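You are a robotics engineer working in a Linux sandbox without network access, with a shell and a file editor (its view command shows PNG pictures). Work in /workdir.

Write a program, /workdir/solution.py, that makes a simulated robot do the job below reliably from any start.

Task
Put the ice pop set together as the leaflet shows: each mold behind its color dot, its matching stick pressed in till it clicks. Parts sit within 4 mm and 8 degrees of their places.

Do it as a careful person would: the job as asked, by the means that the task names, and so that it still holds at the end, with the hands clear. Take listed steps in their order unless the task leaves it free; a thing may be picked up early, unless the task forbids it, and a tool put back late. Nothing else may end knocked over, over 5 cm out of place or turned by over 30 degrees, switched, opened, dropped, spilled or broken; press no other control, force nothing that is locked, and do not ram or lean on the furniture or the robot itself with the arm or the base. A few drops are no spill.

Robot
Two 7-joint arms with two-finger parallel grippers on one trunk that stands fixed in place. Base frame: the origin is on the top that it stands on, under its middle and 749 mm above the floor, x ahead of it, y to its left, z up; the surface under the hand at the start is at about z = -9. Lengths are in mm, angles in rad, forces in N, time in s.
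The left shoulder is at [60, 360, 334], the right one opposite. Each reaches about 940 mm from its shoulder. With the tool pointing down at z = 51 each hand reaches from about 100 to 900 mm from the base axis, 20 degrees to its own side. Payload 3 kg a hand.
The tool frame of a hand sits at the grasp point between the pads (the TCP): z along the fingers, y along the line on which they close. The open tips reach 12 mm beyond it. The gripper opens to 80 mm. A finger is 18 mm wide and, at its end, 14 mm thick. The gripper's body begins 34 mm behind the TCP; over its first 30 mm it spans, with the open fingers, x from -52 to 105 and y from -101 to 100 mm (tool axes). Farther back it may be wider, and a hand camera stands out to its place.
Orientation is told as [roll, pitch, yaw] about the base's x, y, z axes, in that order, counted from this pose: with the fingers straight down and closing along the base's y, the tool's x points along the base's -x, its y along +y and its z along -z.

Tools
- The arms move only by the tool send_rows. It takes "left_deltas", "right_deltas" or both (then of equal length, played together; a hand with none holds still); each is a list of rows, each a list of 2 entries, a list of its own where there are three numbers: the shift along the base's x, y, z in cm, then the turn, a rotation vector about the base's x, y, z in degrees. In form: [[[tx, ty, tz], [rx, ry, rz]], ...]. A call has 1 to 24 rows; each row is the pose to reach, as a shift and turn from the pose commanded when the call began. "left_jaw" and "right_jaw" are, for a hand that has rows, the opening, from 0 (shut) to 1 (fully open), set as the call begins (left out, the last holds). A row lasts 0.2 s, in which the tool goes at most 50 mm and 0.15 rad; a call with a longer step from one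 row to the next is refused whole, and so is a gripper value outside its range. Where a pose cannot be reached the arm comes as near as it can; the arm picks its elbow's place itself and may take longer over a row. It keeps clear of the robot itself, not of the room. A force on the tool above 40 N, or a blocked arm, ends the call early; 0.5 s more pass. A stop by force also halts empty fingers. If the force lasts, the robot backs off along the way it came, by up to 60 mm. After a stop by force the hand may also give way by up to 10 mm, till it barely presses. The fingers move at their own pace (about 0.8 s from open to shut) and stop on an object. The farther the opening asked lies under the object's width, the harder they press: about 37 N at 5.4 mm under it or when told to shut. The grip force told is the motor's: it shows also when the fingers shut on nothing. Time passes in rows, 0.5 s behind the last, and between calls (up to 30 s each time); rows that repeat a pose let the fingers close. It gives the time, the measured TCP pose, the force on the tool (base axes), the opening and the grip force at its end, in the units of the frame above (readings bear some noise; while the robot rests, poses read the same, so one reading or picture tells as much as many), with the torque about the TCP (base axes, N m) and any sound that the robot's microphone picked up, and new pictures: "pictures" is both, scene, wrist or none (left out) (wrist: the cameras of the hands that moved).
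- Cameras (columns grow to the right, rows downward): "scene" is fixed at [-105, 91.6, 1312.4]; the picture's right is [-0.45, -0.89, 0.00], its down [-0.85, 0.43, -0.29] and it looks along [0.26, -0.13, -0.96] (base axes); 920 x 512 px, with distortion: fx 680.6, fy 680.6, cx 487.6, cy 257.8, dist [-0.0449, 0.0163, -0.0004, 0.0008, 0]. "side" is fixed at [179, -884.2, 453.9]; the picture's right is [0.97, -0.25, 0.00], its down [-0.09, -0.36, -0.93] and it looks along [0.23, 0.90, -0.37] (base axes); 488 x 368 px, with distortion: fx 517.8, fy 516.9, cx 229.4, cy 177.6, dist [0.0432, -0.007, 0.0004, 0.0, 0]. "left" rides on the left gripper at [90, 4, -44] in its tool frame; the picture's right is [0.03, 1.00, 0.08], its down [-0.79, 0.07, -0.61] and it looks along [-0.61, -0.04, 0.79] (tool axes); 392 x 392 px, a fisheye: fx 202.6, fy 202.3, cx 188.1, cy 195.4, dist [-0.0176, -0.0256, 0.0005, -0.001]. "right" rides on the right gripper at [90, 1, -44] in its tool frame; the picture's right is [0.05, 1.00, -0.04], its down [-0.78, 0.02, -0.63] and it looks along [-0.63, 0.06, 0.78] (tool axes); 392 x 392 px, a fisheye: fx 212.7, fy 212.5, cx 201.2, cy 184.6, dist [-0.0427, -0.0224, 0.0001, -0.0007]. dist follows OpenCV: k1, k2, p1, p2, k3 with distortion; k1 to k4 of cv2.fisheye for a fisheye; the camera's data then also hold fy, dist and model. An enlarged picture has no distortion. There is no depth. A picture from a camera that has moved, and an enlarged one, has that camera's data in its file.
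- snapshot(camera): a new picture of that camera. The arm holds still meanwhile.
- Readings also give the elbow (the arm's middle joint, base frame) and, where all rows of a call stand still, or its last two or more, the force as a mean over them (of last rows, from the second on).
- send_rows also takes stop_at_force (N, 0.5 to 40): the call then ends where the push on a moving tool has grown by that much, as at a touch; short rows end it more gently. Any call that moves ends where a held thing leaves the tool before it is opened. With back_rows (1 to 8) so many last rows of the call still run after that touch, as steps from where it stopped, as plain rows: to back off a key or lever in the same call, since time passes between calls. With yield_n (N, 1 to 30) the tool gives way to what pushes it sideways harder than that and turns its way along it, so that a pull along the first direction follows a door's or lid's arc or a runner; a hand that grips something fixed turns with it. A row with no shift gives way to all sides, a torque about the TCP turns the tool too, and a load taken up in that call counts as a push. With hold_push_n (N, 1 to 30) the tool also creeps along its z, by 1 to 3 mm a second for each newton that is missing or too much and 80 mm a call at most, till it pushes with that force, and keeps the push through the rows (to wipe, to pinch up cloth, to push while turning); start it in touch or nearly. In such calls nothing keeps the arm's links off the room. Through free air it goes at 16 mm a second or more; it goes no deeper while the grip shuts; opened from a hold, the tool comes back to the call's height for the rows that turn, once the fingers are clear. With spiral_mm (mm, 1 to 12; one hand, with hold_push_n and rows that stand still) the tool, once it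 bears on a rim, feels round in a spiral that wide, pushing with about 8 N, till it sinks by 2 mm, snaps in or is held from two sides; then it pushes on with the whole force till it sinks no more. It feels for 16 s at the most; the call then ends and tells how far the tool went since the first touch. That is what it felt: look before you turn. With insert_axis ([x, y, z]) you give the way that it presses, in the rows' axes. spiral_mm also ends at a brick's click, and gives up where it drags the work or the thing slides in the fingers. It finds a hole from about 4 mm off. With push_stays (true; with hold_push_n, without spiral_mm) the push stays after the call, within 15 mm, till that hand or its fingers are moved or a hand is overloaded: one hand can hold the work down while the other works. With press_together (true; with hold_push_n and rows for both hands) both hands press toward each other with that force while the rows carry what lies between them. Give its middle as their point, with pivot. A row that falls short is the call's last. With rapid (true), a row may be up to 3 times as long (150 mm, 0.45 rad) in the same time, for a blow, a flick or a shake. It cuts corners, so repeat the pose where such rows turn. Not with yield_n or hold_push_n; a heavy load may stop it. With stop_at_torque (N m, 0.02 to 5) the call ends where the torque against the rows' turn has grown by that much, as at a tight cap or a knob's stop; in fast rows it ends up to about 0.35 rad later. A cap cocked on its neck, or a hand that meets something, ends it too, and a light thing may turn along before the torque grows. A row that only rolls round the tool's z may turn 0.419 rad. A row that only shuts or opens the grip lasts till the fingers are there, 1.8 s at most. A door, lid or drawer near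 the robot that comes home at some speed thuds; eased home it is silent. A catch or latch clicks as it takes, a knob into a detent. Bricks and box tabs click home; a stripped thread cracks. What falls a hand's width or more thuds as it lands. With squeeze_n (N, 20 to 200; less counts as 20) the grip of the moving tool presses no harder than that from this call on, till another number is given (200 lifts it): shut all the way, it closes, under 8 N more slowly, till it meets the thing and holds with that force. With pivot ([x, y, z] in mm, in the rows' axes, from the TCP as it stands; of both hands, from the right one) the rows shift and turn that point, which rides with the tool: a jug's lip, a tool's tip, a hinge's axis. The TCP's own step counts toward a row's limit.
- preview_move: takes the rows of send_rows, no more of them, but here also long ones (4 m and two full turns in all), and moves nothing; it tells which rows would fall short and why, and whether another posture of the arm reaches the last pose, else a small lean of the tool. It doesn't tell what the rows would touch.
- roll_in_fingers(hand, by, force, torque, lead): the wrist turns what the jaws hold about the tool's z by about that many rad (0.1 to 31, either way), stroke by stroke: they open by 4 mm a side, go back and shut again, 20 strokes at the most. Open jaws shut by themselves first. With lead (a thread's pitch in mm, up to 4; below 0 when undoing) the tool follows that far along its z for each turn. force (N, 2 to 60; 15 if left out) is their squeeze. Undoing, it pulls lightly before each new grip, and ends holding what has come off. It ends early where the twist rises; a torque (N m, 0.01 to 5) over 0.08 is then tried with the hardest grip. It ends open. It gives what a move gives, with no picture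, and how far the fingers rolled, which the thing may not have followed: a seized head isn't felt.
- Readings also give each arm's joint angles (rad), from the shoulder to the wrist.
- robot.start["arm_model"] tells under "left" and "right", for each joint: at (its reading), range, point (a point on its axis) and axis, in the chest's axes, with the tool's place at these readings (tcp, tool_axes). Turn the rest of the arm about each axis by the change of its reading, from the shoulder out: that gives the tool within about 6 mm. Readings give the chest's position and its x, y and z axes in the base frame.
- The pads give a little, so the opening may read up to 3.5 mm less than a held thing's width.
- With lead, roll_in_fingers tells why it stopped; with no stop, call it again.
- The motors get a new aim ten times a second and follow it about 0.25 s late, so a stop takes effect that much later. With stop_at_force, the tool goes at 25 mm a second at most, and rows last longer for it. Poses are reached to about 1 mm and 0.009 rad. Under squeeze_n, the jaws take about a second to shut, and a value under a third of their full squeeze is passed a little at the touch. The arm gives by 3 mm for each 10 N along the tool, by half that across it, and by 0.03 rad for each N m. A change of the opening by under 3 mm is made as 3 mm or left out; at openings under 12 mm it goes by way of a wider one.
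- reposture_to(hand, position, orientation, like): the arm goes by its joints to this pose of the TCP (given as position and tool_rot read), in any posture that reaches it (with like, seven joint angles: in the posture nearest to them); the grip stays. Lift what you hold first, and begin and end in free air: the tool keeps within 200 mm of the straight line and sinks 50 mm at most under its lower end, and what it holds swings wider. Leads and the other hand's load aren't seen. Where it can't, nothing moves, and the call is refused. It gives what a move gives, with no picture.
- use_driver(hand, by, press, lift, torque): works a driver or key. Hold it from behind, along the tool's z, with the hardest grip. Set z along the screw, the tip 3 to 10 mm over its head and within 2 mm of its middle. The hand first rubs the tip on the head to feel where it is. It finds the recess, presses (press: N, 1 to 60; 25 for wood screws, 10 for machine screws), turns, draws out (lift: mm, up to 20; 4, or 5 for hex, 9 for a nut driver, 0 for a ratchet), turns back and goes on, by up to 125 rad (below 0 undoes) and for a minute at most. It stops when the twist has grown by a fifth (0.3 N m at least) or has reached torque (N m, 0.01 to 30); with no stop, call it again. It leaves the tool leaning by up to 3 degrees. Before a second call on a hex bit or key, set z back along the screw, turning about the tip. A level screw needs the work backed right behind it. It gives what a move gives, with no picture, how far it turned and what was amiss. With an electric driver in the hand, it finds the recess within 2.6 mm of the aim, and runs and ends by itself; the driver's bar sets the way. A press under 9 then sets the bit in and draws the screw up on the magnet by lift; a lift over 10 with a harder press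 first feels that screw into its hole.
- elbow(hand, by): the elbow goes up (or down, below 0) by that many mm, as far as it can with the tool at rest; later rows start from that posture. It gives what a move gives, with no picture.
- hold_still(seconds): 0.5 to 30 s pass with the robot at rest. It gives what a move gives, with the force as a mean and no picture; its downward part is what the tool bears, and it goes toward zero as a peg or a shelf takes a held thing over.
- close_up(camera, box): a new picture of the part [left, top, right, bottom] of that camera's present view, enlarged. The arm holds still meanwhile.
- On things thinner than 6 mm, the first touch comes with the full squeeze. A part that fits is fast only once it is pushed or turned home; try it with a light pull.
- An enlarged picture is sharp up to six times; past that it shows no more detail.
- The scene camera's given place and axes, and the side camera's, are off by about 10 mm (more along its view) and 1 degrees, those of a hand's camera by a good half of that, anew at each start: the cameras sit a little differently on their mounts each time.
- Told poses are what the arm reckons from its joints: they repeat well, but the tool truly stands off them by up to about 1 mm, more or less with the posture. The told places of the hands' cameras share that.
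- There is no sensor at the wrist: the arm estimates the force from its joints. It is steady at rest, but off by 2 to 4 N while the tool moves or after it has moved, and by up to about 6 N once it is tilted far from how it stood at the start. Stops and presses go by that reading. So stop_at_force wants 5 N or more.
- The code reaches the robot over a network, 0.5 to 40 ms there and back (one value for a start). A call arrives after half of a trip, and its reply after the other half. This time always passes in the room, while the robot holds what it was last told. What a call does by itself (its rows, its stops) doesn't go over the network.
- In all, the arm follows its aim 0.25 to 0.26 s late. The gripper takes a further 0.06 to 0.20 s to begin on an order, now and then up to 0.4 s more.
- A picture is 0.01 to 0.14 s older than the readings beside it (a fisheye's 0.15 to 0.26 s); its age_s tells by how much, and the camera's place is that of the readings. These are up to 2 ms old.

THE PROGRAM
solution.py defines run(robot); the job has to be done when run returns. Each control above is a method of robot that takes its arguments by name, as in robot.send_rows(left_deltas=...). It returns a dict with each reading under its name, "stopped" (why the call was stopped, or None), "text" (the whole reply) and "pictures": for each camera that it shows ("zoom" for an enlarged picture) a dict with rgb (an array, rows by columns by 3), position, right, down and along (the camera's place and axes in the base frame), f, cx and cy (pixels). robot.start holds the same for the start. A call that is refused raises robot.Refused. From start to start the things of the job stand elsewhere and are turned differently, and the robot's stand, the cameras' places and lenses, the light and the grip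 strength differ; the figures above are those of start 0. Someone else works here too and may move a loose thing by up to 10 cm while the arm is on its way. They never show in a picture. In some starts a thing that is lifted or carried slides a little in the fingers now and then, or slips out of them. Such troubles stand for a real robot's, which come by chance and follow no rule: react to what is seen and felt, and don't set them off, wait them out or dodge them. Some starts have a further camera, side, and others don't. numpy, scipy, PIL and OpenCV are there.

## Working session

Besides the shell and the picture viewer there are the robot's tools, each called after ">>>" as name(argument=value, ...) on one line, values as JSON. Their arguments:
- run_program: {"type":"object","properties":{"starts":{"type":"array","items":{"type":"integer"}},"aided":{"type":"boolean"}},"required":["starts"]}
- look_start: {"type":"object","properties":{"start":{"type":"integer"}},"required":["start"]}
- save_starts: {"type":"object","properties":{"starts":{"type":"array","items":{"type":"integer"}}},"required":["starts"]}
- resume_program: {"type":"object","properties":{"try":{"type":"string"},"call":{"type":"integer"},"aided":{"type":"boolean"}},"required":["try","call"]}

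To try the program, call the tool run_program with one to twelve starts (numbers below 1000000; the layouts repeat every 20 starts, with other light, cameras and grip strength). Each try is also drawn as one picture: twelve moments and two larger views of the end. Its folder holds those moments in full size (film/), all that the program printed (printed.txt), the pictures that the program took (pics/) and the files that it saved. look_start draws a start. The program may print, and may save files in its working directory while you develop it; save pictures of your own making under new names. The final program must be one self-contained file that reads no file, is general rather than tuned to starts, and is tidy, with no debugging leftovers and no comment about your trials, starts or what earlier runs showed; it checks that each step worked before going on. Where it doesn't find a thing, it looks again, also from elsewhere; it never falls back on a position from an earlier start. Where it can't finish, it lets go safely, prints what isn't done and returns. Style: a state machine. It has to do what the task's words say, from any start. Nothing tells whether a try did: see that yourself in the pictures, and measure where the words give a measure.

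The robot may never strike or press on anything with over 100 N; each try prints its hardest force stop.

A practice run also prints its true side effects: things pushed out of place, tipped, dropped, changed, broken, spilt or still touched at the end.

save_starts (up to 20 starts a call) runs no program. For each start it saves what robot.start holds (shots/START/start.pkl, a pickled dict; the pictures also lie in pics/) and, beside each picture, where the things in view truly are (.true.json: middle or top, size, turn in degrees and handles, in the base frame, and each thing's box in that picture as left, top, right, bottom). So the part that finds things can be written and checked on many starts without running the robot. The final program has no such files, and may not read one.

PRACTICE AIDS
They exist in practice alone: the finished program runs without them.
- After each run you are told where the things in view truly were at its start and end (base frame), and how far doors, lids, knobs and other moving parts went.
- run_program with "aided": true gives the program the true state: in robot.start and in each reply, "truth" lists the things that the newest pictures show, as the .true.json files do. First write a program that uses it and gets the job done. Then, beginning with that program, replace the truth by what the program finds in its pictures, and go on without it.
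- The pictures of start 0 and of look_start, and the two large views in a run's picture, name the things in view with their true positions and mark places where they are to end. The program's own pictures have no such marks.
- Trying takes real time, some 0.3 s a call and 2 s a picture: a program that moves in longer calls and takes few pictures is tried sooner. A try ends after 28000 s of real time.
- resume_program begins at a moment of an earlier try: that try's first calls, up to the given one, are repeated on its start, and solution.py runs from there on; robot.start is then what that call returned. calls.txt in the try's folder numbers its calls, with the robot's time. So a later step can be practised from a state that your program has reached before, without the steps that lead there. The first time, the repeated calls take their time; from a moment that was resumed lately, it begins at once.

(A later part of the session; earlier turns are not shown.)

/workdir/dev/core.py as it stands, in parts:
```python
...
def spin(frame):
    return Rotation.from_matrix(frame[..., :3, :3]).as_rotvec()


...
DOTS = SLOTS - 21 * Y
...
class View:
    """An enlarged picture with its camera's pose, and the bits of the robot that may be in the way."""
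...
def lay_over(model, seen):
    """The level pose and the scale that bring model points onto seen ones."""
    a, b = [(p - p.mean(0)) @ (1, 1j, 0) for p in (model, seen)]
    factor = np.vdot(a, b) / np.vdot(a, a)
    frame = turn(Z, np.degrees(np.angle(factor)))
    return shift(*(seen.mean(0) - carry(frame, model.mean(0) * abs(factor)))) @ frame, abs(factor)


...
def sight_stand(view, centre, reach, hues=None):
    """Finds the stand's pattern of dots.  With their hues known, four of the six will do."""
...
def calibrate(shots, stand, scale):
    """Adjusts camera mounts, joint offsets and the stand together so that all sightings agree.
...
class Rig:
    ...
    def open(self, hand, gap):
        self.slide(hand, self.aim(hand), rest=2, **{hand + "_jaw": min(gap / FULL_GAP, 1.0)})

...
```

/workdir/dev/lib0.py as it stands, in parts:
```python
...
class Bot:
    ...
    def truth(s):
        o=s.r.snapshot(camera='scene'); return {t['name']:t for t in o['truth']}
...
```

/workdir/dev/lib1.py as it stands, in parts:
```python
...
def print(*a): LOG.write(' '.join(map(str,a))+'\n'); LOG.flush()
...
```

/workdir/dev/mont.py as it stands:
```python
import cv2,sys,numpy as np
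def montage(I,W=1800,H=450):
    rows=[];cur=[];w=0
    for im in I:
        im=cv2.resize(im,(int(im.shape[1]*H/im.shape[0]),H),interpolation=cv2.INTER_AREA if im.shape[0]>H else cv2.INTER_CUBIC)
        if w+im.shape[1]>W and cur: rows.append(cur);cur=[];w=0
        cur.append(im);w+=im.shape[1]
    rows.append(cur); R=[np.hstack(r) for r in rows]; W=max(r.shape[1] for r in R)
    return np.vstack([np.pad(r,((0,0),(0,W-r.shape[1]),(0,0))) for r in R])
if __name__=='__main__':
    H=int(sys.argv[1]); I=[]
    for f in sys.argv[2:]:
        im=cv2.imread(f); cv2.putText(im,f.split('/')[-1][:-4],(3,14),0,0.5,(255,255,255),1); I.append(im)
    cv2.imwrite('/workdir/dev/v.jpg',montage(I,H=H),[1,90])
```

>>> run_program(starts=[3,7,8,11,12,19,20,35], aided=true)

```text
start 3: the program ran to its end; ended at 58 s after 40 calls; force stops 0; side effects: none; picture: runs/010_start3/film.png
truly, at the start (base frame, mm): ice pop stand middle [271.0, -104.0, 19.0], turned 2.0 degrees; red ice pop mold middle [236.0, 178.0, 10.0], turned 90.0 degrees; orange ice pop mold middle [245.0, 83.0, 10.0], turned 98.0 degrees; yellow ice pop mold middle [348.0, 247.0, 10.0], turned 106.0 degrees; green ice pop mold middle [368.0, 180.0, 10.0], turned 81.0 degrees; blue ice pop mold middle [355.0, 99.0, 10.0], turned -4.0 degrees; purple ice pop mold middle [235.0, 258.0, 10.0], turned 90.0 degrees; red ice pop stick middle [288.0, -298.0, 59.0], turned -75.0 degrees; orange ice pop stick middle [244.0, -457.0, 59.0], turned 105.0 degrees; yellow ice pop stick middle [225.0, -389.0, 59.0], turned -59.0 degrees; green ice pop stick middle [306.0, -367.0, 59.0], turned 105.0 degrees; blue ice pop stick middle [207.0, -320.0, 59.0], turned 115.0 degrees; purple ice pop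 stick middle [324.0, -436.0, 59.0], turned -75.0 degrees; leaflet middle [552.0, 33.0, 127.0], turned -88.0 degrees; bamboo drying board middle [266.0, -378.0, 28.0], turned -75.0 degrees
truly, at the end (base frame, mm): ice pop stand middle [271.0, -104.0, 19.0], turned 2.0 degrees; red ice pop mold middle [236.0, 178.0, 10.0], turned 90.0 degrees; orange ice pop mold middle [245.0, 83.0, 10.0], turned 98.0 degrees; yellow ice pop mold middle [348.0, 247.0, 10.0], turned 106.0 degrees; green ice pop mold middle [368.0, 180.0, 10.0], turned 81.0 degrees; blue ice pop mold middle [355.0, 99.0, 10.0], turned -4.0 degrees; purple ice pop mold middle [235.0, 258.0, 10.0], turned 90.0 degrees; red ice pop stick middle [288.0, -298.0, 59.0], turned -75.0 degrees; orange ice pop stick middle [244.0, -457.0, 59.0], turned 105.0 degrees; yellow ice pop stick middle [225.0, -389.0, 59.0], turned -59.0 degrees; green ice pop stick middle [306.0, -367.0, 59.0], turned 105.0 degrees; blue ice pop stick middle [207.0, -320.0, 59.0], turned 115.0 degrees; purple ice pop stick middle [324.0, -436.0, 59.0], turned -75.0 degrees; bamboo drying board middle [266.0, -378.0, 28.0], turned -75.0 degrees
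it found no way there; nothing moved
noik

start 7: the program ran to its end; ended at 55 s after 37 calls; force stops 0; side effects: none; picture: runs/010_start7/film.png
truly, at the start (base frame, mm): ice pop stand middle [237.0, 27.0, 23.0], turned 23.0 degrees; red ice pop mold middle [227.0, 280.0, 14.0], turned 93.0 degrees; orange ice pop mold middle [232.0, 194.0, 14.0], turned -87.0 degrees; yellow ice pop mold middle [342.0, 218.0, 14.0], turned 115.0 degrees; green ice pop mold middle [336.0, 297.0, 14.0], turned -78.0 degrees; blue ice pop mold middle [332.0, 386.0, 14.0], turned -88.0 degrees; purple ice pop mold middle [222.0, 366.0, 14.0], turned 93.0 degrees; red ice pop stick middle [284.0, -192.0, 61.0], turned 94.0 degrees; orange ice pop stick middle [365.0, -186.0, 61.0], turned 94.0 degrees; yellow ice pop stick middle [375.0, -324.0, 61.0], turned 94.0 degrees; green ice pop stick middle [294.0, -330.0, 61.0], turned 94.0 degrees; blue ice pop stick middle [289.0, -261.0, 61.0], turned -75.0 degrees; purple ice pop stick middle [370.0, -255.0, 61.0], turned 94.0 degrees; leaflet middle [565.0, 36.0, 131.0], turned -84.0 degrees; bamboo drying board middle [330.0, -258.0, 31.0], turned -86.0 degrees; mold tray middle [290.0, 284.0, 5.0], turned -87.0 degrees
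truly, at the end (base frame, mm): ice pop stand middle [237.0, 27.0, 23.0], turned 23.0 degrees; red ice pop mold middle [227.0, 280.0, 14.0], turned 93.0 degrees; orange ice pop mold middle [232.0, 194.0, 14.0], turned -87.0 degrees; yellow ice pop mold middle [342.0, 218.0, 14.0], turned 115.0 degrees; green ice pop mold middle [336.0, 297.0, 14.0], turned -78.0 degrees; blue ice pop mold middle [332.0, 386.0, 14.0], turned -88.0 degrees; purple ice pop mold middle [222.0, 366.0, 14.0], turned 93.0 degrees; red ice pop stick middle [284.0, -192.0, 61.0], turned 94.0 degrees; orange ice pop stick middle [365.0, -186.0, 61.0], turned 94.0 degrees; yellow ice pop stick middle [375.0, -324.0, 61.0], turned 94.0 degrees; green ice pop stick middle [294.0, -330.0, 61.0], turned 94.0 degrees; blue ice pop stick middle [289.0, -261.0, 61.0], turned -75.0 degrees; purple ice pop stick middle [370.0, -255.0, 61.0], turned 94.0 degrees
noik
it found no way there; nothing moved
noik

start 8: the program ran to its end; ended at 62 s after 45 calls; force stops 0; side effects: none; picture: runs/010_start8/film.png
truly, at the start (base frame, mm): ice pop stand middle [326.0, 3.0, 19.0], turned 179.0 degrees; red ice pop mold middle [312.0, 272.0, 10.0], turned 86.0 degrees; orange ice pop mold middle [422.0, 333.0, 10.0], turned 112.0 degrees; yellow ice pop mold middle [428.0, 195.0, 10.0], turned -90.0 degrees; green ice pop mold middle [306.0, 175.0, 10.0], turned 89.0 degrees; blue ice pop mold middle [427.0, 264.0, 10.0], turned 101.0 degrees; purple ice pop mold middle [317.0, 350.0, 10.0], turned 86.0 degrees; red ice pop stick middle [240.0, -336.0, 60.0], turned -120.0 degrees; orange ice pop stick middle [361.0, -219.0, 60.0], turned 59.0 degrees; yellow ice pop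 stick middle [259.0, -266.0, 60.0], turned -105.0 degrees; green ice pop stick middle [278.0, -197.0, 60.0], turned 89.0 degrees; blue ice pop stick middle [341.0, -289.0, 60.0], turned -102.0 degrees; purple ice pop stick middle [322.0, -359.0, 60.0], turned 80.0 degrees; leaflet middle [593.0, -47.0, 127.0], turned -93.0 degrees; bamboo drying board middle [300.0, -278.0, 28.0], turned -105.0 degrees; mold tray middle [370.0, 268.0, 1.0], turned -94.0 degrees
truly, at the end (base frame, mm): ice pop stand middle [326.0, 3.0, 19.0], turned 179.0 degrees; red ice pop mold middle [312.0, 272.0, 10.0], turned 86.0 degrees; orange ice pop mold middle [422.0, 333.0, 10.0], turned 112.0 degrees; yellow ice pop mold middle [428.0, 195.0, 10.0], turned -90.0 degrees; green ice pop mold middle [306.0, 175.0, 10.0], turned 89.0 degrees; blue ice pop mold middle [427.0, 264.0, 10.0], turned 101.0 degrees; purple ice pop mold middle [317.0, 350.0, 10.0], turned 86.0 degrees; red ice pop stick middle [240.0, -336.0, 60.0], turned -120.0 degrees; orange ice pop stick middle [361.0, -219.0, 60.0], turned 59.0 degrees; yellow ice pop stick middle [259.0, -266.0, 60.0], turned -105.0 degrees; green ice pop stick middle [278.0, -197.0, 60.0], turned 89.0 degrees; blue ice pop stick middle [341.0, -289.0, 60.0], turned -102.0 degrees; purple ice pop stick middle [322.0, -359.0, 60.0], turned 80.0 degrees

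start 11: the program ran to its end; ended at 62 s after 45 calls; force stops 0; side effects: none; picture: runs/010_start11/film.png
truly, at the start (base frame, mm): ice pop stand middle [362.0, -120.0, 14.0], turned 6.0 degrees; red ice pop mold middle [264.0, 196.0, 6.0], turned 96.0 degrees; orange ice pop mold middle [380.0, 115.0, 6.0], turned 94.0 degrees; yellow ice pop mold middle [382.0, 200.0, 6.0], turned -83.0 degrees; green ice pop mold middle [278.0, 101.0, 6.0], turned 130.0 degrees; blue ice pop mold middle [400.0, 280.0, 6.0], turned -132.0 degrees; purple ice pop mold middle [255.0, 282.0, 6.0], turned 96.0 degrees; red ice pop stick middle [323.0, -296.0, 52.0], turned 111.0 degrees; orange ice pop stick middle [357.0, -427.0, 52.0], turned 112.0 degrees; yellow ice pop stick middle [400.0, -276.0, 52.0], turned 105.0 degrees; green ice pop stick middle [433.0, -407.0, 52.0], turned -81.0 degrees; blue ice pop stick middle [417.0, -341.0, 52.0], turned -90.0 degrees; purple ice pop stick middle [340.0, -361.0, 52.0], turned 110.0 degrees; bamboo drying board middle [378.0, -351.0, 22.0], turned -75.0 degrees; leaflet middle [613.0, -26.0, 123.0], turned -87.0 degrees; mold tray middle [328.0, 203.0, -3.0], turned -84.0 degrees
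truly, at the end (base frame, mm): ice pop stand middle [362.0, -120.0, 14.0], turned 6.0 degrees; red ice pop mold middle [264.0, 196.0, 6.0], turned 96.0 degrees; orange ice pop mold middle [380.0, 115.0, 6.0], turned 94.0 degrees; yellow ice pop mold middle [382.0, 200.0, 6.0], turned -83.0 degrees; green ice pop mold middle [278.0, 101.0, 6.0], turned 130.0 degrees; blue ice pop mold middle [400.0, 280.0, 6.0], turned -132.0 degrees; purple ice pop mold middle [255.0, 282.0, 6.0], turned 96.0 degrees; red ice pop stick middle [323.0, -296.0, 52.0], turned 111.0 degrees; orange ice pop stick middle [357.0, -427.0, 52.0], turned 112.0 degrees; yellow ice pop stick middle [400.0, -276.0, 52.0], turned 105.0 degrees; green ice pop stick middle [433.0, -407.0, 52.0], turned -81.0 degrees; blue ice pop stick middle [417.0, -341.0, 52.0], turned -90.0 degrees; purple ice pop stick middle [340.0, -361.0, 52.0], turned 110.0 degrees; bamboo drying board middle [378.0, -351.0, 22.0], turned -75.0 degrees

start 12: the program ran to its end; ended at 62 s after 45 calls; force stops 0; side effects: none; picture: runs/010_start12/film.png
truly, at the start (base frame, mm): ice pop stand middle [361.0, -81.0, 21.0], turned -75.0 degrees; red ice pop mold middle [249.0, 171.0, 12.0], turned 98.0 degrees; orange ice pop mold middle [359.0, 187.0, 12.0], turned 82.0 degrees; yellow ice pop mold middle [350.0, 256.0, 12.0], turned -92.0 degrees; green ice pop mold middle [245.0, 94.0, 12.0], turned 96.0 degrees; blue ice pop mold middle [370.0, 105.0, 12.0], turned -74.0 degrees; purple ice pop mold middle [238.0, 250.0, 12.0], turned 98.0 degrees; red ice pop stick middle [387.0, -281.0, 62.0], turned -88.0 degrees; orange ice pop stick middle [407.0, -351.0, 62.0], turned 106.0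 degrees; yellow ice pop stick middle [427.0, -421.0, 62.0], turned 96.0 degrees; green ice pop stick middle [325.0, -375.0, 62.0], turned 88.0 degrees; blue ice pop stick middle [345.0, -445.0, 62.0], turned -84.0 degrees; purple ice pop stick middle [304.0, -305.0, 62.0], turned 106.0 degrees; leaflet middle [593.0, -93.0, 128.0], turned -81.0 degrees; bamboo drying board middle [366.0, -363.0, 30.0], turned -74.0 degrees
truly, at the end (base frame, mm): ice pop stand middle [361.0, -81.0, 21.0], turned -75.0 degrees; red ice pop mold middle [249.0, 171.0, 12.0], turned 98.0 degrees; orange ice pop mold middle [359.0, 187.0, 12.0], turned 82.0 degrees; yellow ice pop mold middle [350.0, 256.0, 12.0], turned -92.0 degrees; green ice pop mold middle [245.0, 94.0, 12.0], turned 96.0 degrees; blue ice pop mold middle [370.0, 105.0, 12.0], turned -74.0 degrees; purple ice pop mold middle [238.0, 250.0, 12.0], turned 98.0 degrees; red ice pop stick middle [387.0, -281.0, 62.0], turned -88.0 degrees; orange ice pop stick middle [407.0, -351.0, 62.0], turned 106.0 degrees; yellow ice pop stick middle [427.0, -421.0, 62.0], turned 96.0 degrees; green ice pop stick middle [325.0, -375.0, 62.0], turned 88.0 degrees; blue ice pop stick middle [345.0, -445.0, 62.0], turned -84.0 degrees; purple ice pop stick middle [304.0, -305.0, 62.0], turned 106.0 degrees; bamboo drying board middle [366.0, -363.0, 30.0], turned -74.0 degrees

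start 19: the program ran to its end; ended at 56 s after 45 calls; force stops 0; side effects: none; picture: runs/010_start19/film.png
truly, at the start (base frame, mm): ice pop stand middle [402.0, -37.0, 23.0], turned 92.0 degrees; red ice pop mold middle [262.0, 248.0, 14.0], turned 92.0 degrees; orange ice pop mold middle [256.0, 167.0, 14.0], turned -96.0 degrees; yellow ice pop mold middle [400.0, 344.0, 14.0], turned -58.0 degrees; green ice pop mold middle [405.0, 166.0, 14.0], turned -127.0 degrees; blue ice pop mold middle [402.0, 253.0, 14.0], turned 88.0 degrees; purple ice pop mold middle [259.0, 334.0, 14.0], turned 92.0 degrees; red ice pop stick middle [296.0, -301.0, 64.0], turned -84.0 degrees; orange ice pop stick middle [390.0, -364.0, 64.0], turned -84.0 degrees; yellow ice pop stick middle [382.0, -291.0, 64.0], turned 112.0 degrees; green ice pop stick middle [288.0, -228.0, 64.0], turned 96.0 degrees; blue ice pop stick middle [304.0, -374.0, 64.0], turned -68.0 degrees; purple ice pop stick middle [374.0, -218.0, 64.0], turned 101.0 degrees; leaflet middle [595.0, -15.0, 130.0], turned -89.0 degrees; bamboo drying board middle [339.0, -296.0, 32.0], turned -84.0 degrees; mold tray middle [326.0, 250.0, 4.0], turned -88.0 degrees
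truly, at the end (base frame, mm): ice pop stand middle [402.0, -37.0, 23.0], turned 92.0 degrees; red ice pop mold middle [262.0, 248.0, 14.0], turned 92.0 degrees; orange ice pop mold middle [256.0, 167.0, 14.0], turned -96.0 degrees; yellow ice pop mold middle [400.0, 344.0, 14.0], turned -58.0 degrees; green ice pop mold middle [405.0, 166.0, 14.0], turned -127.0 degrees; blue ice pop mold middle [402.0, 253.0, 14.0], turned 88.0 degrees; purple ice pop mold middle [259.0, 334.0, 14.0], turned 92.0 degrees; red ice pop stick middle [296.0, -301.0, 64.0], turned -84.0 degrees; orange ice pop stick middle [390.0, -364.0, 64.0], turned -84.0 degrees; yellow ice pop stick middle [382.0, -291.0, 64.0], turned 112.0 degrees; green ice pop stick middle [288.0, -228.0, 64.0], turned 96.0 degrees; blue ice pop stick middle [304.0, -374.0, 64.0], turned -68.0 degrees; purple ice pop stick middle [374.0, -218.0, 64.0], turned 101.0 degrees

start 20: the program ran to its end; ended at 61 s after 42 calls; force stops 0; side effects: none; picture: runs/010_start20/film.png
truly, at the start (base frame, mm): ice pop stand middle [311.0, -37.0, 16.0], turned -168.0 degrees; red ice pop mold middle [243.0, 175.0, 7.0], turned 105.0 degrees; orange ice pop mold middle [380.0, 115.0, 7.0], turned 130.0 degrees; yellow ice pop mold middle [343.0, 201.0, 7.0], turned 121.0 degrees; green ice pop mold middle [339.0, 297.0, 7.0], turned -76.0 degrees; blue ice pop mold middle [264.0, 96.0, 7.0], turned 62.0 degrees; purple ice pop mold middle [223.0, 255.0, 7.0], turned 105.0 degrees; red ice pop stick middle [497.0, -389.0, 54.0], turned -66.0 degrees; orange ice pop stick middle [383.0, -277.0, 54.0], turned -75.0 degrees; yellow ice pop stick middle [401.0, -343.0, 54.0], turned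 105.0 degrees; green ice pop stick middle [479.0, -322.0, 54.0], turned -75.0 degrees; blue ice pop stick middle [461.0, -255.0, 54.0], turned 106.0 degrees; purple ice pop stick middle [419.0, -410.0, 54.0], turned 119.0 degrees; leaflet middle [603.0, 40.0, 124.0], turned -75.0 degrees; bamboo drying board middle [440.0, -333.0, 24.0], turned -75.0 degrees; mold tray middle [303.0, 191.0, -2.0], turned -75.0 degrees
truly, at the end (base frame, mm): ice pop stand middle [311.0, -37.0, 16.0], turned -168.0 degrees; red ice pop mold middle [243.0, 175.0, 7.0], turned 105.0 degrees; orange ice pop mold middle [380.0, 115.0, 7.0], turned 130.0 degrees; yellow ice pop mold middle [343.0, 201.0, 7.0], turned 121.0 degrees; green ice pop mold middle [339.0, 297.0, 7.0], turned -76.0 degrees; blue ice pop mold middle [264.0, 96.0, 7.0], turned 62.0 degrees; purple ice pop mold middle [223.0, 255.0, 7.0], turned 105.0 degrees; red ice pop stick middle [497.0, -389.0, 54.0], turned -66.0 degrees; orange ice pop stick middle [383.0, -277.0, 54.0], turned -75.0 degrees; yellow ice pop stick middle [401.0, -343.0, 54.0], turned 105.0 degrees; green ice pop stick middle [479.0, -322.0, 54.0], turned -75.0 degrees; blue ice pop stick middle [461.0, -255.0, 54.0], turned 106.0 degrees; purple ice pop stick middle [419.0, -410.0, 54.0], turned 119.0 degrees
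noik

start 35: the program ran to its end; ended at 59 s after 42 calls; force stops 0; side effects: none; picture: runs/010_start35/film.png
truly, at the start (base frame, mm): ice pop stand middle [278.0, -99.0, 18.0], turned 151.0 degrees; red ice pop mold middle [285.0, 210.0, 10.0], turned 87.0 degrees; orange ice pop mold middle [300.0, 113.0, 10.0], turned 173.0 degrees; yellow ice pop mold middle [420.0, 98.0, 10.0], turned -92.0 degrees; green ice pop mold middle [433.0, 188.0, 10.0], turned -93.0 degrees; blue ice pop mold middle [427.0, 282.0, 10.0], turned 1.0 degrees; purple ice pop mold middle [290.0, 294.0, 10.0], turned 87.0 degrees; red ice pop stick middle [352.0, -340.0, 54.0], turned 81.0 degrees; orange ice pop stick middle [277.0, -328.0, 54.0], turned 77.0 degrees; yellow ice pop stick middle [287.0, -263.0, 54.0], turned 81.0 degrees; green ice pop stick middle [362.0, -275.0, 54.0], turned 80.0 degrees; blue ice pop stick middle [266.0, -392.0, 54.0], turned 81.0 degrees; purple ice pop stick middle [342.0, -404.0, 54.0], turned 81.0 degrees; leaflet middle [602.0, -75.0, 127.0], turned -93.0 degrees; bamboo drying board middle [314.0, -334.0, 25.0], turned -99.0 degrees; mold tray middle [348.0, 206.0, 2.0], turned -93.0 degrees
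truly, at the end (base frame, mm): ice pop stand middle [278.0, -99.0, 18.0], turned 151.0 degrees; red ice pop mold middle [285.0, 210.0, 10.0], turned 87.0 degrees; orange ice pop mold middle [300.0, 113.0, 10.0], turned 173.0 degrees; yellow ice pop mold middle [420.0, 98.0, 10.0], turned -92.0 degrees; green ice pop mold middle [433.0, 188.0, 10.0], turned -93.0 degrees; blue ice pop mold middle [427.0, 282.0, 10.0], turned 1.0 degrees; purple ice pop mold middle [290.0, 294.0, 10.0], turned 87.0 degrees; red ice pop stick middle [352.0, -340.0, 54.0], turned 81.0 degrees; orange ice pop stick middle [277.0, -328.0, 54.0], turned 77.0 degrees; yellow ice pop stick middle [287.0, -263.0, 54.0], turned 81.0 degrees; green ice pop stick middle [362.0, -275.0, 54.0], turned 80.0 degrees; blue ice pop stick middle [266.0, -392.0, 54.0], turned 81.0 degrees; purple ice pop stick middle [342.0, -404.0, 54.0], turned 81.0 degrees; bamboo drying board middle [314.0, -334.0, 25.0], turned -99.0 degrees
noik
```

```bash
cd /workdir; cat > dev/data.py <<'E'
import sys,pickle,time,glob; sys.path.insert(0,'/workdir/dev')
from core import *
from mont import montage
np.set_printoptions(precision=2,suppress=True,linewidth=160)
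def mkview(e,white=np.ones(3)):
    return View(dict(rgb=e['rgb'],f=e['f'],cx=e['cx'],cy=e['cy']),e['camera'],white,e.get('blinds',np.zeros((0,4,4))))
def survey(run):
    E=pickle.load(open(run+'/views.pkl','rb')); T={t['name']:t for t in pickle.load(open(run+'/truth.pkl','rb'))}
    seen=sight_stand(mkview(E[2]),np.array([320,0,42.]),280); S,sc=lay_over(DOTS,seen.places); shots=[('scene',None,seen)]
    for e in E[4:]:
        r=sight_stand(mkview(e),S[:3,3],150,seen.hues)
        if r: shots.append((e['name'],e['twists'],r))
    return E,T,shots,calibrate(shots,S,sc)
if __name__=='__main__':
  for run in sorted(glob.glob('runs/010_*')):
    t=time.time(); E,T,shots,(S,sc,M,O,rms)=survey(run); st=T['ice pop stand']
    print(run,[n[0]+str(len(s.slots)) for n,_,s in shots],len(E)-4,'err',S[:3,3]-[*st['centre'][:2],st['foot_top_z'][1]],round(np.degrees(spin(S)[2])-st['yaw'],1),'sc',round(sc,4),np.array(st['size'])/sc,np.array(T['red ice pop mold']['size'])/sc,np.array(T['red ice pop stick']['size'])/sc,'rms',round(rms,3))
    pickle.dump((S,sc,M,O,{n:s.white for n,_,s in shots},shots[0][2].hues),open(run+'/cal.pkl','wb'))
E
python3 dev/data.py
```

```text
runs/010_start11 ['s6', 'l6', 'l6', 'l6', 'l6', 'l6', 'r6', 'r6', 'r6', 'r6', 'r5'] 10 err [-0.38  1.   -0.  ] 0.2 sc 0.9615 [216.34 128.97  49.92] [53.04 30.16 84.25] [55.12 33.28 98.81] rms 0.058
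runs/010_start12 ['s6', 'l6', 'l6', 'l6', 'l6', 'l6', 'r6', 'r6', 'r6', 'r5', 'r4'] 10 err [-0.07  0.22 -0.44] -0.3 sc 1.0394 [216.48 128.93  49.07] [52.92 29.83 84.67] [55.8  32.71 99.1 ] rms 0.069
runs/010_start19 ['s6', 'l5', 'l6', 'l6', 'l6', 'l6', 'r6', 'r6', 'r6', 'r6', 'r5'] 10 err [0.18 0.16 0.32] 0.1 sc 1.0481 [216.59 128.81  49.62] [52.48 29.58 84.92] [55.34 33.4  99.23] rms 0.052
runs/010_start20 ['s6', 'l6', 'l6', 'l6', 'l6', 'l6', 'r6', 'r6', 'r6', 'r6'] 9 err [-0.32 -0.59  0.4 ] 0.3 sc 0.9871 [215.79 128.66  49.64] [52.68 29.38 84.09] [55.72 32.42 98.27] rms 0.044
runs/010_start3 ['s6', 'l6', 'l6', 'l6', 'l6', 'l6', 'r6', 'r6', 'r6'] 8 err [ 0.27 -0.33  0.04] 0.2 sc 1.0138 [217.   129.21  49.32] [52.28 29.59 84.83] [55.24 32.55 98.63] rms 0.047
runs/010_start35 ['s6', 'l6', 'l6', 'l6', 'l6', 'l6', 'r6', 'r6', 'r6', 'r6'] 9 err [ 0.52 -0.88  0.17] -0.5 sc 0.9332 [215.38 128.58  49.29] [52.5  30.   84.65] [55.72 33.22 98.58] rms 0.043
runs/010_start7 ['s6', 'l6', 'l6', 'l5', 'l6', 'r6', 'r6', 'r6'] 7 err [ 0.32 -0.6   0.19] 0.0 sc 0.9891 [215.35 128.4   49.54] [52.57 29.32 83.91] [55.61 32.35 98.07] rms 0.041
runs/010_start8 ['s6', 'l6', 'l6', 'l6', 'l6', 'l6', 'r6', 'r6', 'r6', 'r6', 'r4'] 10 err [-0.12 -0.09  0.25] -0.3 sc 1.0346 [215.55 128.55  49.3 ] [52.19 29.96 84.09] [55.09 32.86 98.59] rms 0.056
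```

```bash
cd /workdir && ls && ls dev dev/src runs && cat dev/build.sh && cat dev/src/a_geometry.py dev/src/b_shapes.py dev/src/c_arm.py
```

```text
__pycache__
dev
pics
runs
shots
solution.py
start0
dev:
ba0.py
ba1.py
ba2.py
build.sh
core.py
data.py
lib0.py
lib1.py
mont.py
ov0.jpg
ov1.jpg
overview.py
showlog.py
src
t_survey.py
v.jpg

dev/src:
a_geometry.py
b_shapes.py
c_arm.py
d_view.py
e_stand.py
h_rig.py

runs:
002_start1
003_start6
004_start6
005_start15
005_start6
006_start6
007_start6
008_start6
009_start6
010_start11
010_start12
010_start19
010_start20
010_start3
010_start35
010_start7
010_start8
#!/bin/bash
# usage: build.sh [extra dev files appended]
cd /workdir; cat dev/src/[a-z]_*.py > dev/core.py; cat dev/core.py "$@" > solution.py; python3 -m py_compile solution.py
"""Puts the ice pop set together, as a state machine.

The order is the leaflet's: molds of the back row, molds of the front row, then
their sticks row by row.  A lying part is picked up by one hand and taken over
from its top end by the other, which sets it in from above.

Lengths are in mm.  A pose is a 4 x 4 matrix, in the base frame unless named otherwise.
"""
import itertools
from dataclasses import dataclass, field
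from enum import Enum, auto

import cv2
import numpy as np
from numpy.linalg import inv, norm
from scipy import ndimage
from scipy.optimize import least_squares, linear_sum_assignment
from scipy.spatial.transform import Rotation

# ---------------------------------------------------------------- geometry

X, Y, Z = np.eye(3)


def unit(v):
    return v / np.maximum(norm(v, axis=-1, keepdims=True), 1e-9)


def pose(axes, origin=(0, 0, 0)):
    out = np.zeros(np.shape(axes)[:-2] + (4, 4))
    out[..., :3, :3], out[..., :3, 3], out[..., 3, 3] = axes, origin, 1
    return out


def shift(x=0.0, y=0.0, z=0.0):
    return pose(np.eye(3), (x, y, z))


def turn(axis, degrees):
    return pose(Rotation.from_rotvec(axis * np.radians(degrees)).as_matrix())


def nudge(step):
    """The pose made of a shift and a rotation vector."""
    return pose(Rotation.from_rotvec(step[3:]).as_matrix(), step[:3])


def flat_pose(x, y, z, degrees):
    return shift(x, y, z) @ turn(Z, degrees)


def facing(z, x, origin=(0, 0, 0)):
    """The pose with this z axis whose x axis is nearest to x."""
    z = unit(z)
    x = unit(x - z * (x @ z))
    return pose(np.column_stack([x, np.cross(z, x), z]), origin)


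def carry(frame, points):
    return np.asarray(points, float) @ frame[:3, :3].T + frame[:3, 3]


def spin(frame):
    return Rotation.from_matrix(frame[..., :3, :3]).as_rotvec()


def apart(a, b):
    """Distance and angle (degrees) between two poses."""
    return norm(a[:3, 3] - b[:3, 3]), np.degrees(norm(spin(inv(a) @ b)))


def within(a, b, distance, degrees):
    return bool(np.all(np.less_equal(apart(a, b), (distance, degrees))))


def grid(*values):
    return np.stack(np.meshgrid(*values, indexing="ij"), -1).reshape(-1, len(values)).astype(float)


def box(x, y, z, pad=0.0):
    """A box from its ranges: a pose whose last row holds the half sizes and a rounded padding."""
    ranges = np.array([r if np.ndim(r) else (-r, r) for r in (x, y, z)], float)
    out = shift(*ranges.mean(1))
    out[3] = *(abs(ranges[:, 1] - ranges[:, 0]) / 2), pad
    return out


def capsule(start, end, radius):
    along = np.subtract(end, start)
    out = facing(along, np.eye(3)[np.argmin(abs(along))], np.add(start, end) / 2)
    out[3] = 0, 0, norm(along) / 2, radius
    return out


def put(frame, boxes):
    """Boxes carried by a pose."""
    bare = np.array(boxes, float)
    bare[..., 3, :] = 0, 0, 0, 1
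    out = frame @ bare
    out[..., 3, :] = np.asarray(boxes)[..., 3, :]
    return out


def joined(groups):
    return np.concatenate([np.zeros((0, 4, 4)), *groups])


def corners(boxes):
    signs = grid((-1, 1), (-1, 1), (-1, 1))
    return np.concatenate([carry(b, signs * b[3, :3]) for b in boxes])


def clearance(groups, obstacles, enough=30.0):
    """For each group of boxes, the least gap to the obstacles, by separating axes."""
    boxes = groups.reshape(-1, 4, 4)
    offset = np.einsum("abi,bij->abj", boxes[:, None, :3, 3] - obstacles[:, :3, 3], obstacles[:, :3, :3])
    rough = norm(np.maximum(abs(offset) - obstacles[:, 3, :3], 0), axis=2) - obstacles[:, 3, 3]
    i, j = np.nonzero(rough < (norm(boxes[:, 3, :3], axis=1) + boxes[:, 3, 3] + enough)[:, None])
    a, b = boxes[i], obstacles[j]
    link = (b[:, :3, 3] - a[:, :3, 3])[:, None]
    edges_a, edges_b = a[:, :3, :3].swapaxes(1, 2), b[:, :3, :3].swapaxes(1, 2)
    edges = np.concatenate([edges_a, edges_b], 1)
    crossed = np.cross(edges_a[:, :, None], edges_b[:, None]).reshape(-1, 9, 3)
    sideways = link - edges * (edges * link).sum(2, keepdims=True)
    axes = unit(np.concatenate([edges, crossed, sideways, link], 1) + 1e-6)
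    gaps = abs((axes * link).sum(2))
    for one in (a, b):
        gaps -= (abs(axes @ one[:, :3, :3]) * one[:, None, 3, :3]).sum(2) + one[:, None, 3, 3]
    out = np.full(len(boxes), float(enough))
    np.minimum.at(out, i, gaps.max(1))
    return out.reshape(groups.shape[:-2]).min(-1)


def hidden(eye, points, boxes, pad=1.0):
    """Which points lie in or behind one of the boxes, as seen from the eye."""
    start = np.einsum("bi,bij->bj", eye - boxes[:, :3, 3], boxes[:, :3, :3])
    ray = np.einsum("ni,bij->nbj", points - eye, boxes[:, :3, :3]) + 1e-9
    half = boxes[:, 3, :3] + pad
    one, other = (-half - start) / ray, (half - start) / ray
    enter, leave = np.minimum(one, other).max(2), np.maximum(one, other).min(2)
    return ((enter < leave) & (enter < 1) & (enter > 0)).any(1)


# ---------------------------------------------------------------- the things, at their nominal size

HUES = {"red": 355, "orange": 22, "yellow": 48, "green": 122, "blue": 217, "purple": 278}
STAND_HEIGHT, STAND_FLOOR, DOT_RADIUS = 50.0, 7.0, 5.8
# The stand's frame lies in the middle of its top plate, with y toward the back row.
SLOTS = np.array([(x, y, 0.0) for y in (32, -32) for x in (68, 0, -68)])
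DOTS = SLOTS - 21 * Y
PLATE_SPOTS = np.concatenate([grid((-90, -68, -34, 0, 34, 68, 90), (-8, 55), [0]), grid((-34, 34), (-32, 32), [0])])


# ---------------------------------------------------------------- the arms

HANDS = ("left", "right")
OTHER = {"left": "right", "right": "left"}
SIDE = {"left": 1, "right": -1}
DOWN = pose(np.diag([-1.0, 1.0, -1.0]))
FULL_GAP = 80.0
PALM = np.array([box(21, 102, (-70, -35)), box(30, 102, (-108, -70)), box((-52, -25), 22, (-98, -54))])
HAND_CAMERA = np.array([capsule((96, -6, -53), (96, 6, -53), 19), capsule((30, 0, -100), (92, 0, -57), 9)])
FLANGE = np.array([capsule((0, 0, -135), (0, 0, -245), 48), box(35, (0, 85), (-148, -112), 6)])
MAST = np.array([capsule((0, 0, 0), (0, 0, 1000), 40), box((-70, 110), 55, (0, 45), 5)])


def finger_boxes(gap):
    slices = ((9, 0, 14, (-9, 11)), (10, 6, 20, (-19, -9)), (11, 10, 27, (-35, -19)))
    return np.array([box(width, side * (gap / 2 + np.array([inner, outer])), z)
                     for side in (-1, 1) for width, inner, outer, z in slices])


def hand_boxes(gap):
    return joined([finger_boxes(gap), PALM, HAND_CAMERA, FLANGE])


class Arm:
    """Kinematics and bulk of one arm.  Postures are arrays of n by 7 joint angles."""

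    def __init__(self, model, chest, side):
        self.rest = np.array(model["at"])
        self.low, self.high = np.array(model["range"]).T
        self.points = carry(chest, model["point"])
        self.axes = unit(np.array(model["axis"])) @ chest[:3, :3].T
        tool_x, _, tool_z = np.array(model["tool_axes"])
        self.rest_tool = chest @ facing(tool_z, tool_x, model["tcp"])
        _, shoulder, bend, elbow, wrist, _, flange = self.points
        forearm = self.axes[4] * np.sign(self.axes[4] @ (wrist - elbow))
        inward = -side * self.axes[5]
        upper = shoulder + 0.75 * (bend - shoulder)
        links = [(1, shoulder, upper, 60), (2, upper, elbow, 58),
                 (2, elbow - 58 * self.axes[3], elbow + 58 * self.axes[3], 57),
                 (3, elbow, wrist - 290 * forearm, 58), (3, wrist - 290 * forearm, wrist - 200 * forearm, 58),
                 (4, wrist - 180 * forearm + 55 * inward, wrist + 80 * inward, 48),
                 (4, wrist, wrist + 60 * inward, 54), (5, wrist, flange - 107 * self.rest_tool[:3, 2], 52)]
        self.link_joints = [link[0] for link in links]
        self.links = np.array([capsule(*link[1:]) for link in links])
        foot = shoulder * (1, 1, 0)
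        self.column = np.array([capsule(foot, shoulder, 60), capsule(foot, foot + 40 * Z, 76),
                                put(shift(*foot), box((-160, 90), 105, (-15, 2)))])

    def frames(self, postures):
        out, frame = [], np.eye(4)
        for point, axis, angles in zip(self.points, self.axes, (postures - self.rest).T):
            axes = Rotation.from_rotvec(np.outer(angles, axis)).as_matrix()
            frame = frame @ pose(axes, point - axes @ point)
            out.append(frame)
        return np.stack(out, 1)

    def tools(self, postures):
        return self.frames(postures)[:, -1] @ self.rest_tool

    def bulk(self, postures, riding):
        """Boxes of the links and of all that rides on the tool."""
        frames = self.frames(postures)
        return np.concatenate([put(frames[:, self.link_joints], self.links),
                               put(frames[:, -1:] @ self.rest_tool, riding)], 1)

    def twists(self, postures):
        """How each joint moves the tool: shift of the base's origin and turn, 6 by 7."""
        frames = self.frames(postures)
        axes = np.einsum("njab,jb->nja", frames[..., :3, :3], self.axes)
        points = np.einsum("njab,jb->nja", frames[..., :3, :3], self.points) + frames[..., :3, 3]
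        return np.concatenate([np.cross(points, axes), axes], 2).swapaxes(1, 2), frames[:, -1] @ self.rest_tool

    def crowding(self, postures):
        return np.maximum(0, postures - self.high + 0.3) - np.maximum(0, self.low + 0.3 - postures)

    def strain(self, postures):
        return 0.5 * postures[:, 2] ** 2 + 15 * (self.crowding(postures) ** 2).sum(1)

    def solve(self, goals, seeds, relax=0):
        """Postures for tool poses, and which of them reach.  For `relax` rounds the strain is eased too."""
        postures, lever = np.array(seeds, float), 300.0
        for left in range(relax + 12, -1, -1):
            jacobian, tools = self.twists(postures)
            miss = np.hstack([(goals - tools)[:, :3, 3] / lever, spin(goals @ inv(tools))])
            if left == 0:
                return postures, norm(miss, axis=1) < 0.004
            jacobian[:, :3] += np.cross(jacobian[:, 3:], tools[:, :3, 3:], axis=1)
            jacobian[:, :3] /= lever
            freedom = np.clip(np.minimum(postures - self.low, self.high - postures) / 0.2, 0, 1) ** 3
            weighted = (jacobian * freedom[:, None]).swapaxes(1, 2)
            inverse = weighted @ inv(jacobian @ weighted + 3e-4 * np.eye(6))
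            ease = np.zeros_like(postures)
            if left > 12:
                ease = -self.crowding(postures)
                ease[:, 2] -= 0.1 * postures[:, 2]
            rest = miss - np.einsum("nij,nj->ni", jacobian, ease)
            step = ease + np.einsum("nij,nj->ni", inverse, rest)
            step /= np.maximum(1, abs(step).max(1, keepdims=True) / 0.4)
            postures = np.clip(postures + step, self.low + 0.05, self.high - 0.05)

    def seeds(self, goal):
        """Elbow-up postures to begin the search for a tool pose from."""
        reach = goal[:3, 3] - self.points[0]
        heading = np.sign(self.axes[0, 2]) * np.arctan2(reach[1], reach[0])
        return np.array([(heading - swing, -0.4, swing, 2.5, swing, 0.9, roll)
                         for swing in (0, -0.8, 0.8) for roll in (-2.8, -0.8, 1.2)])
```

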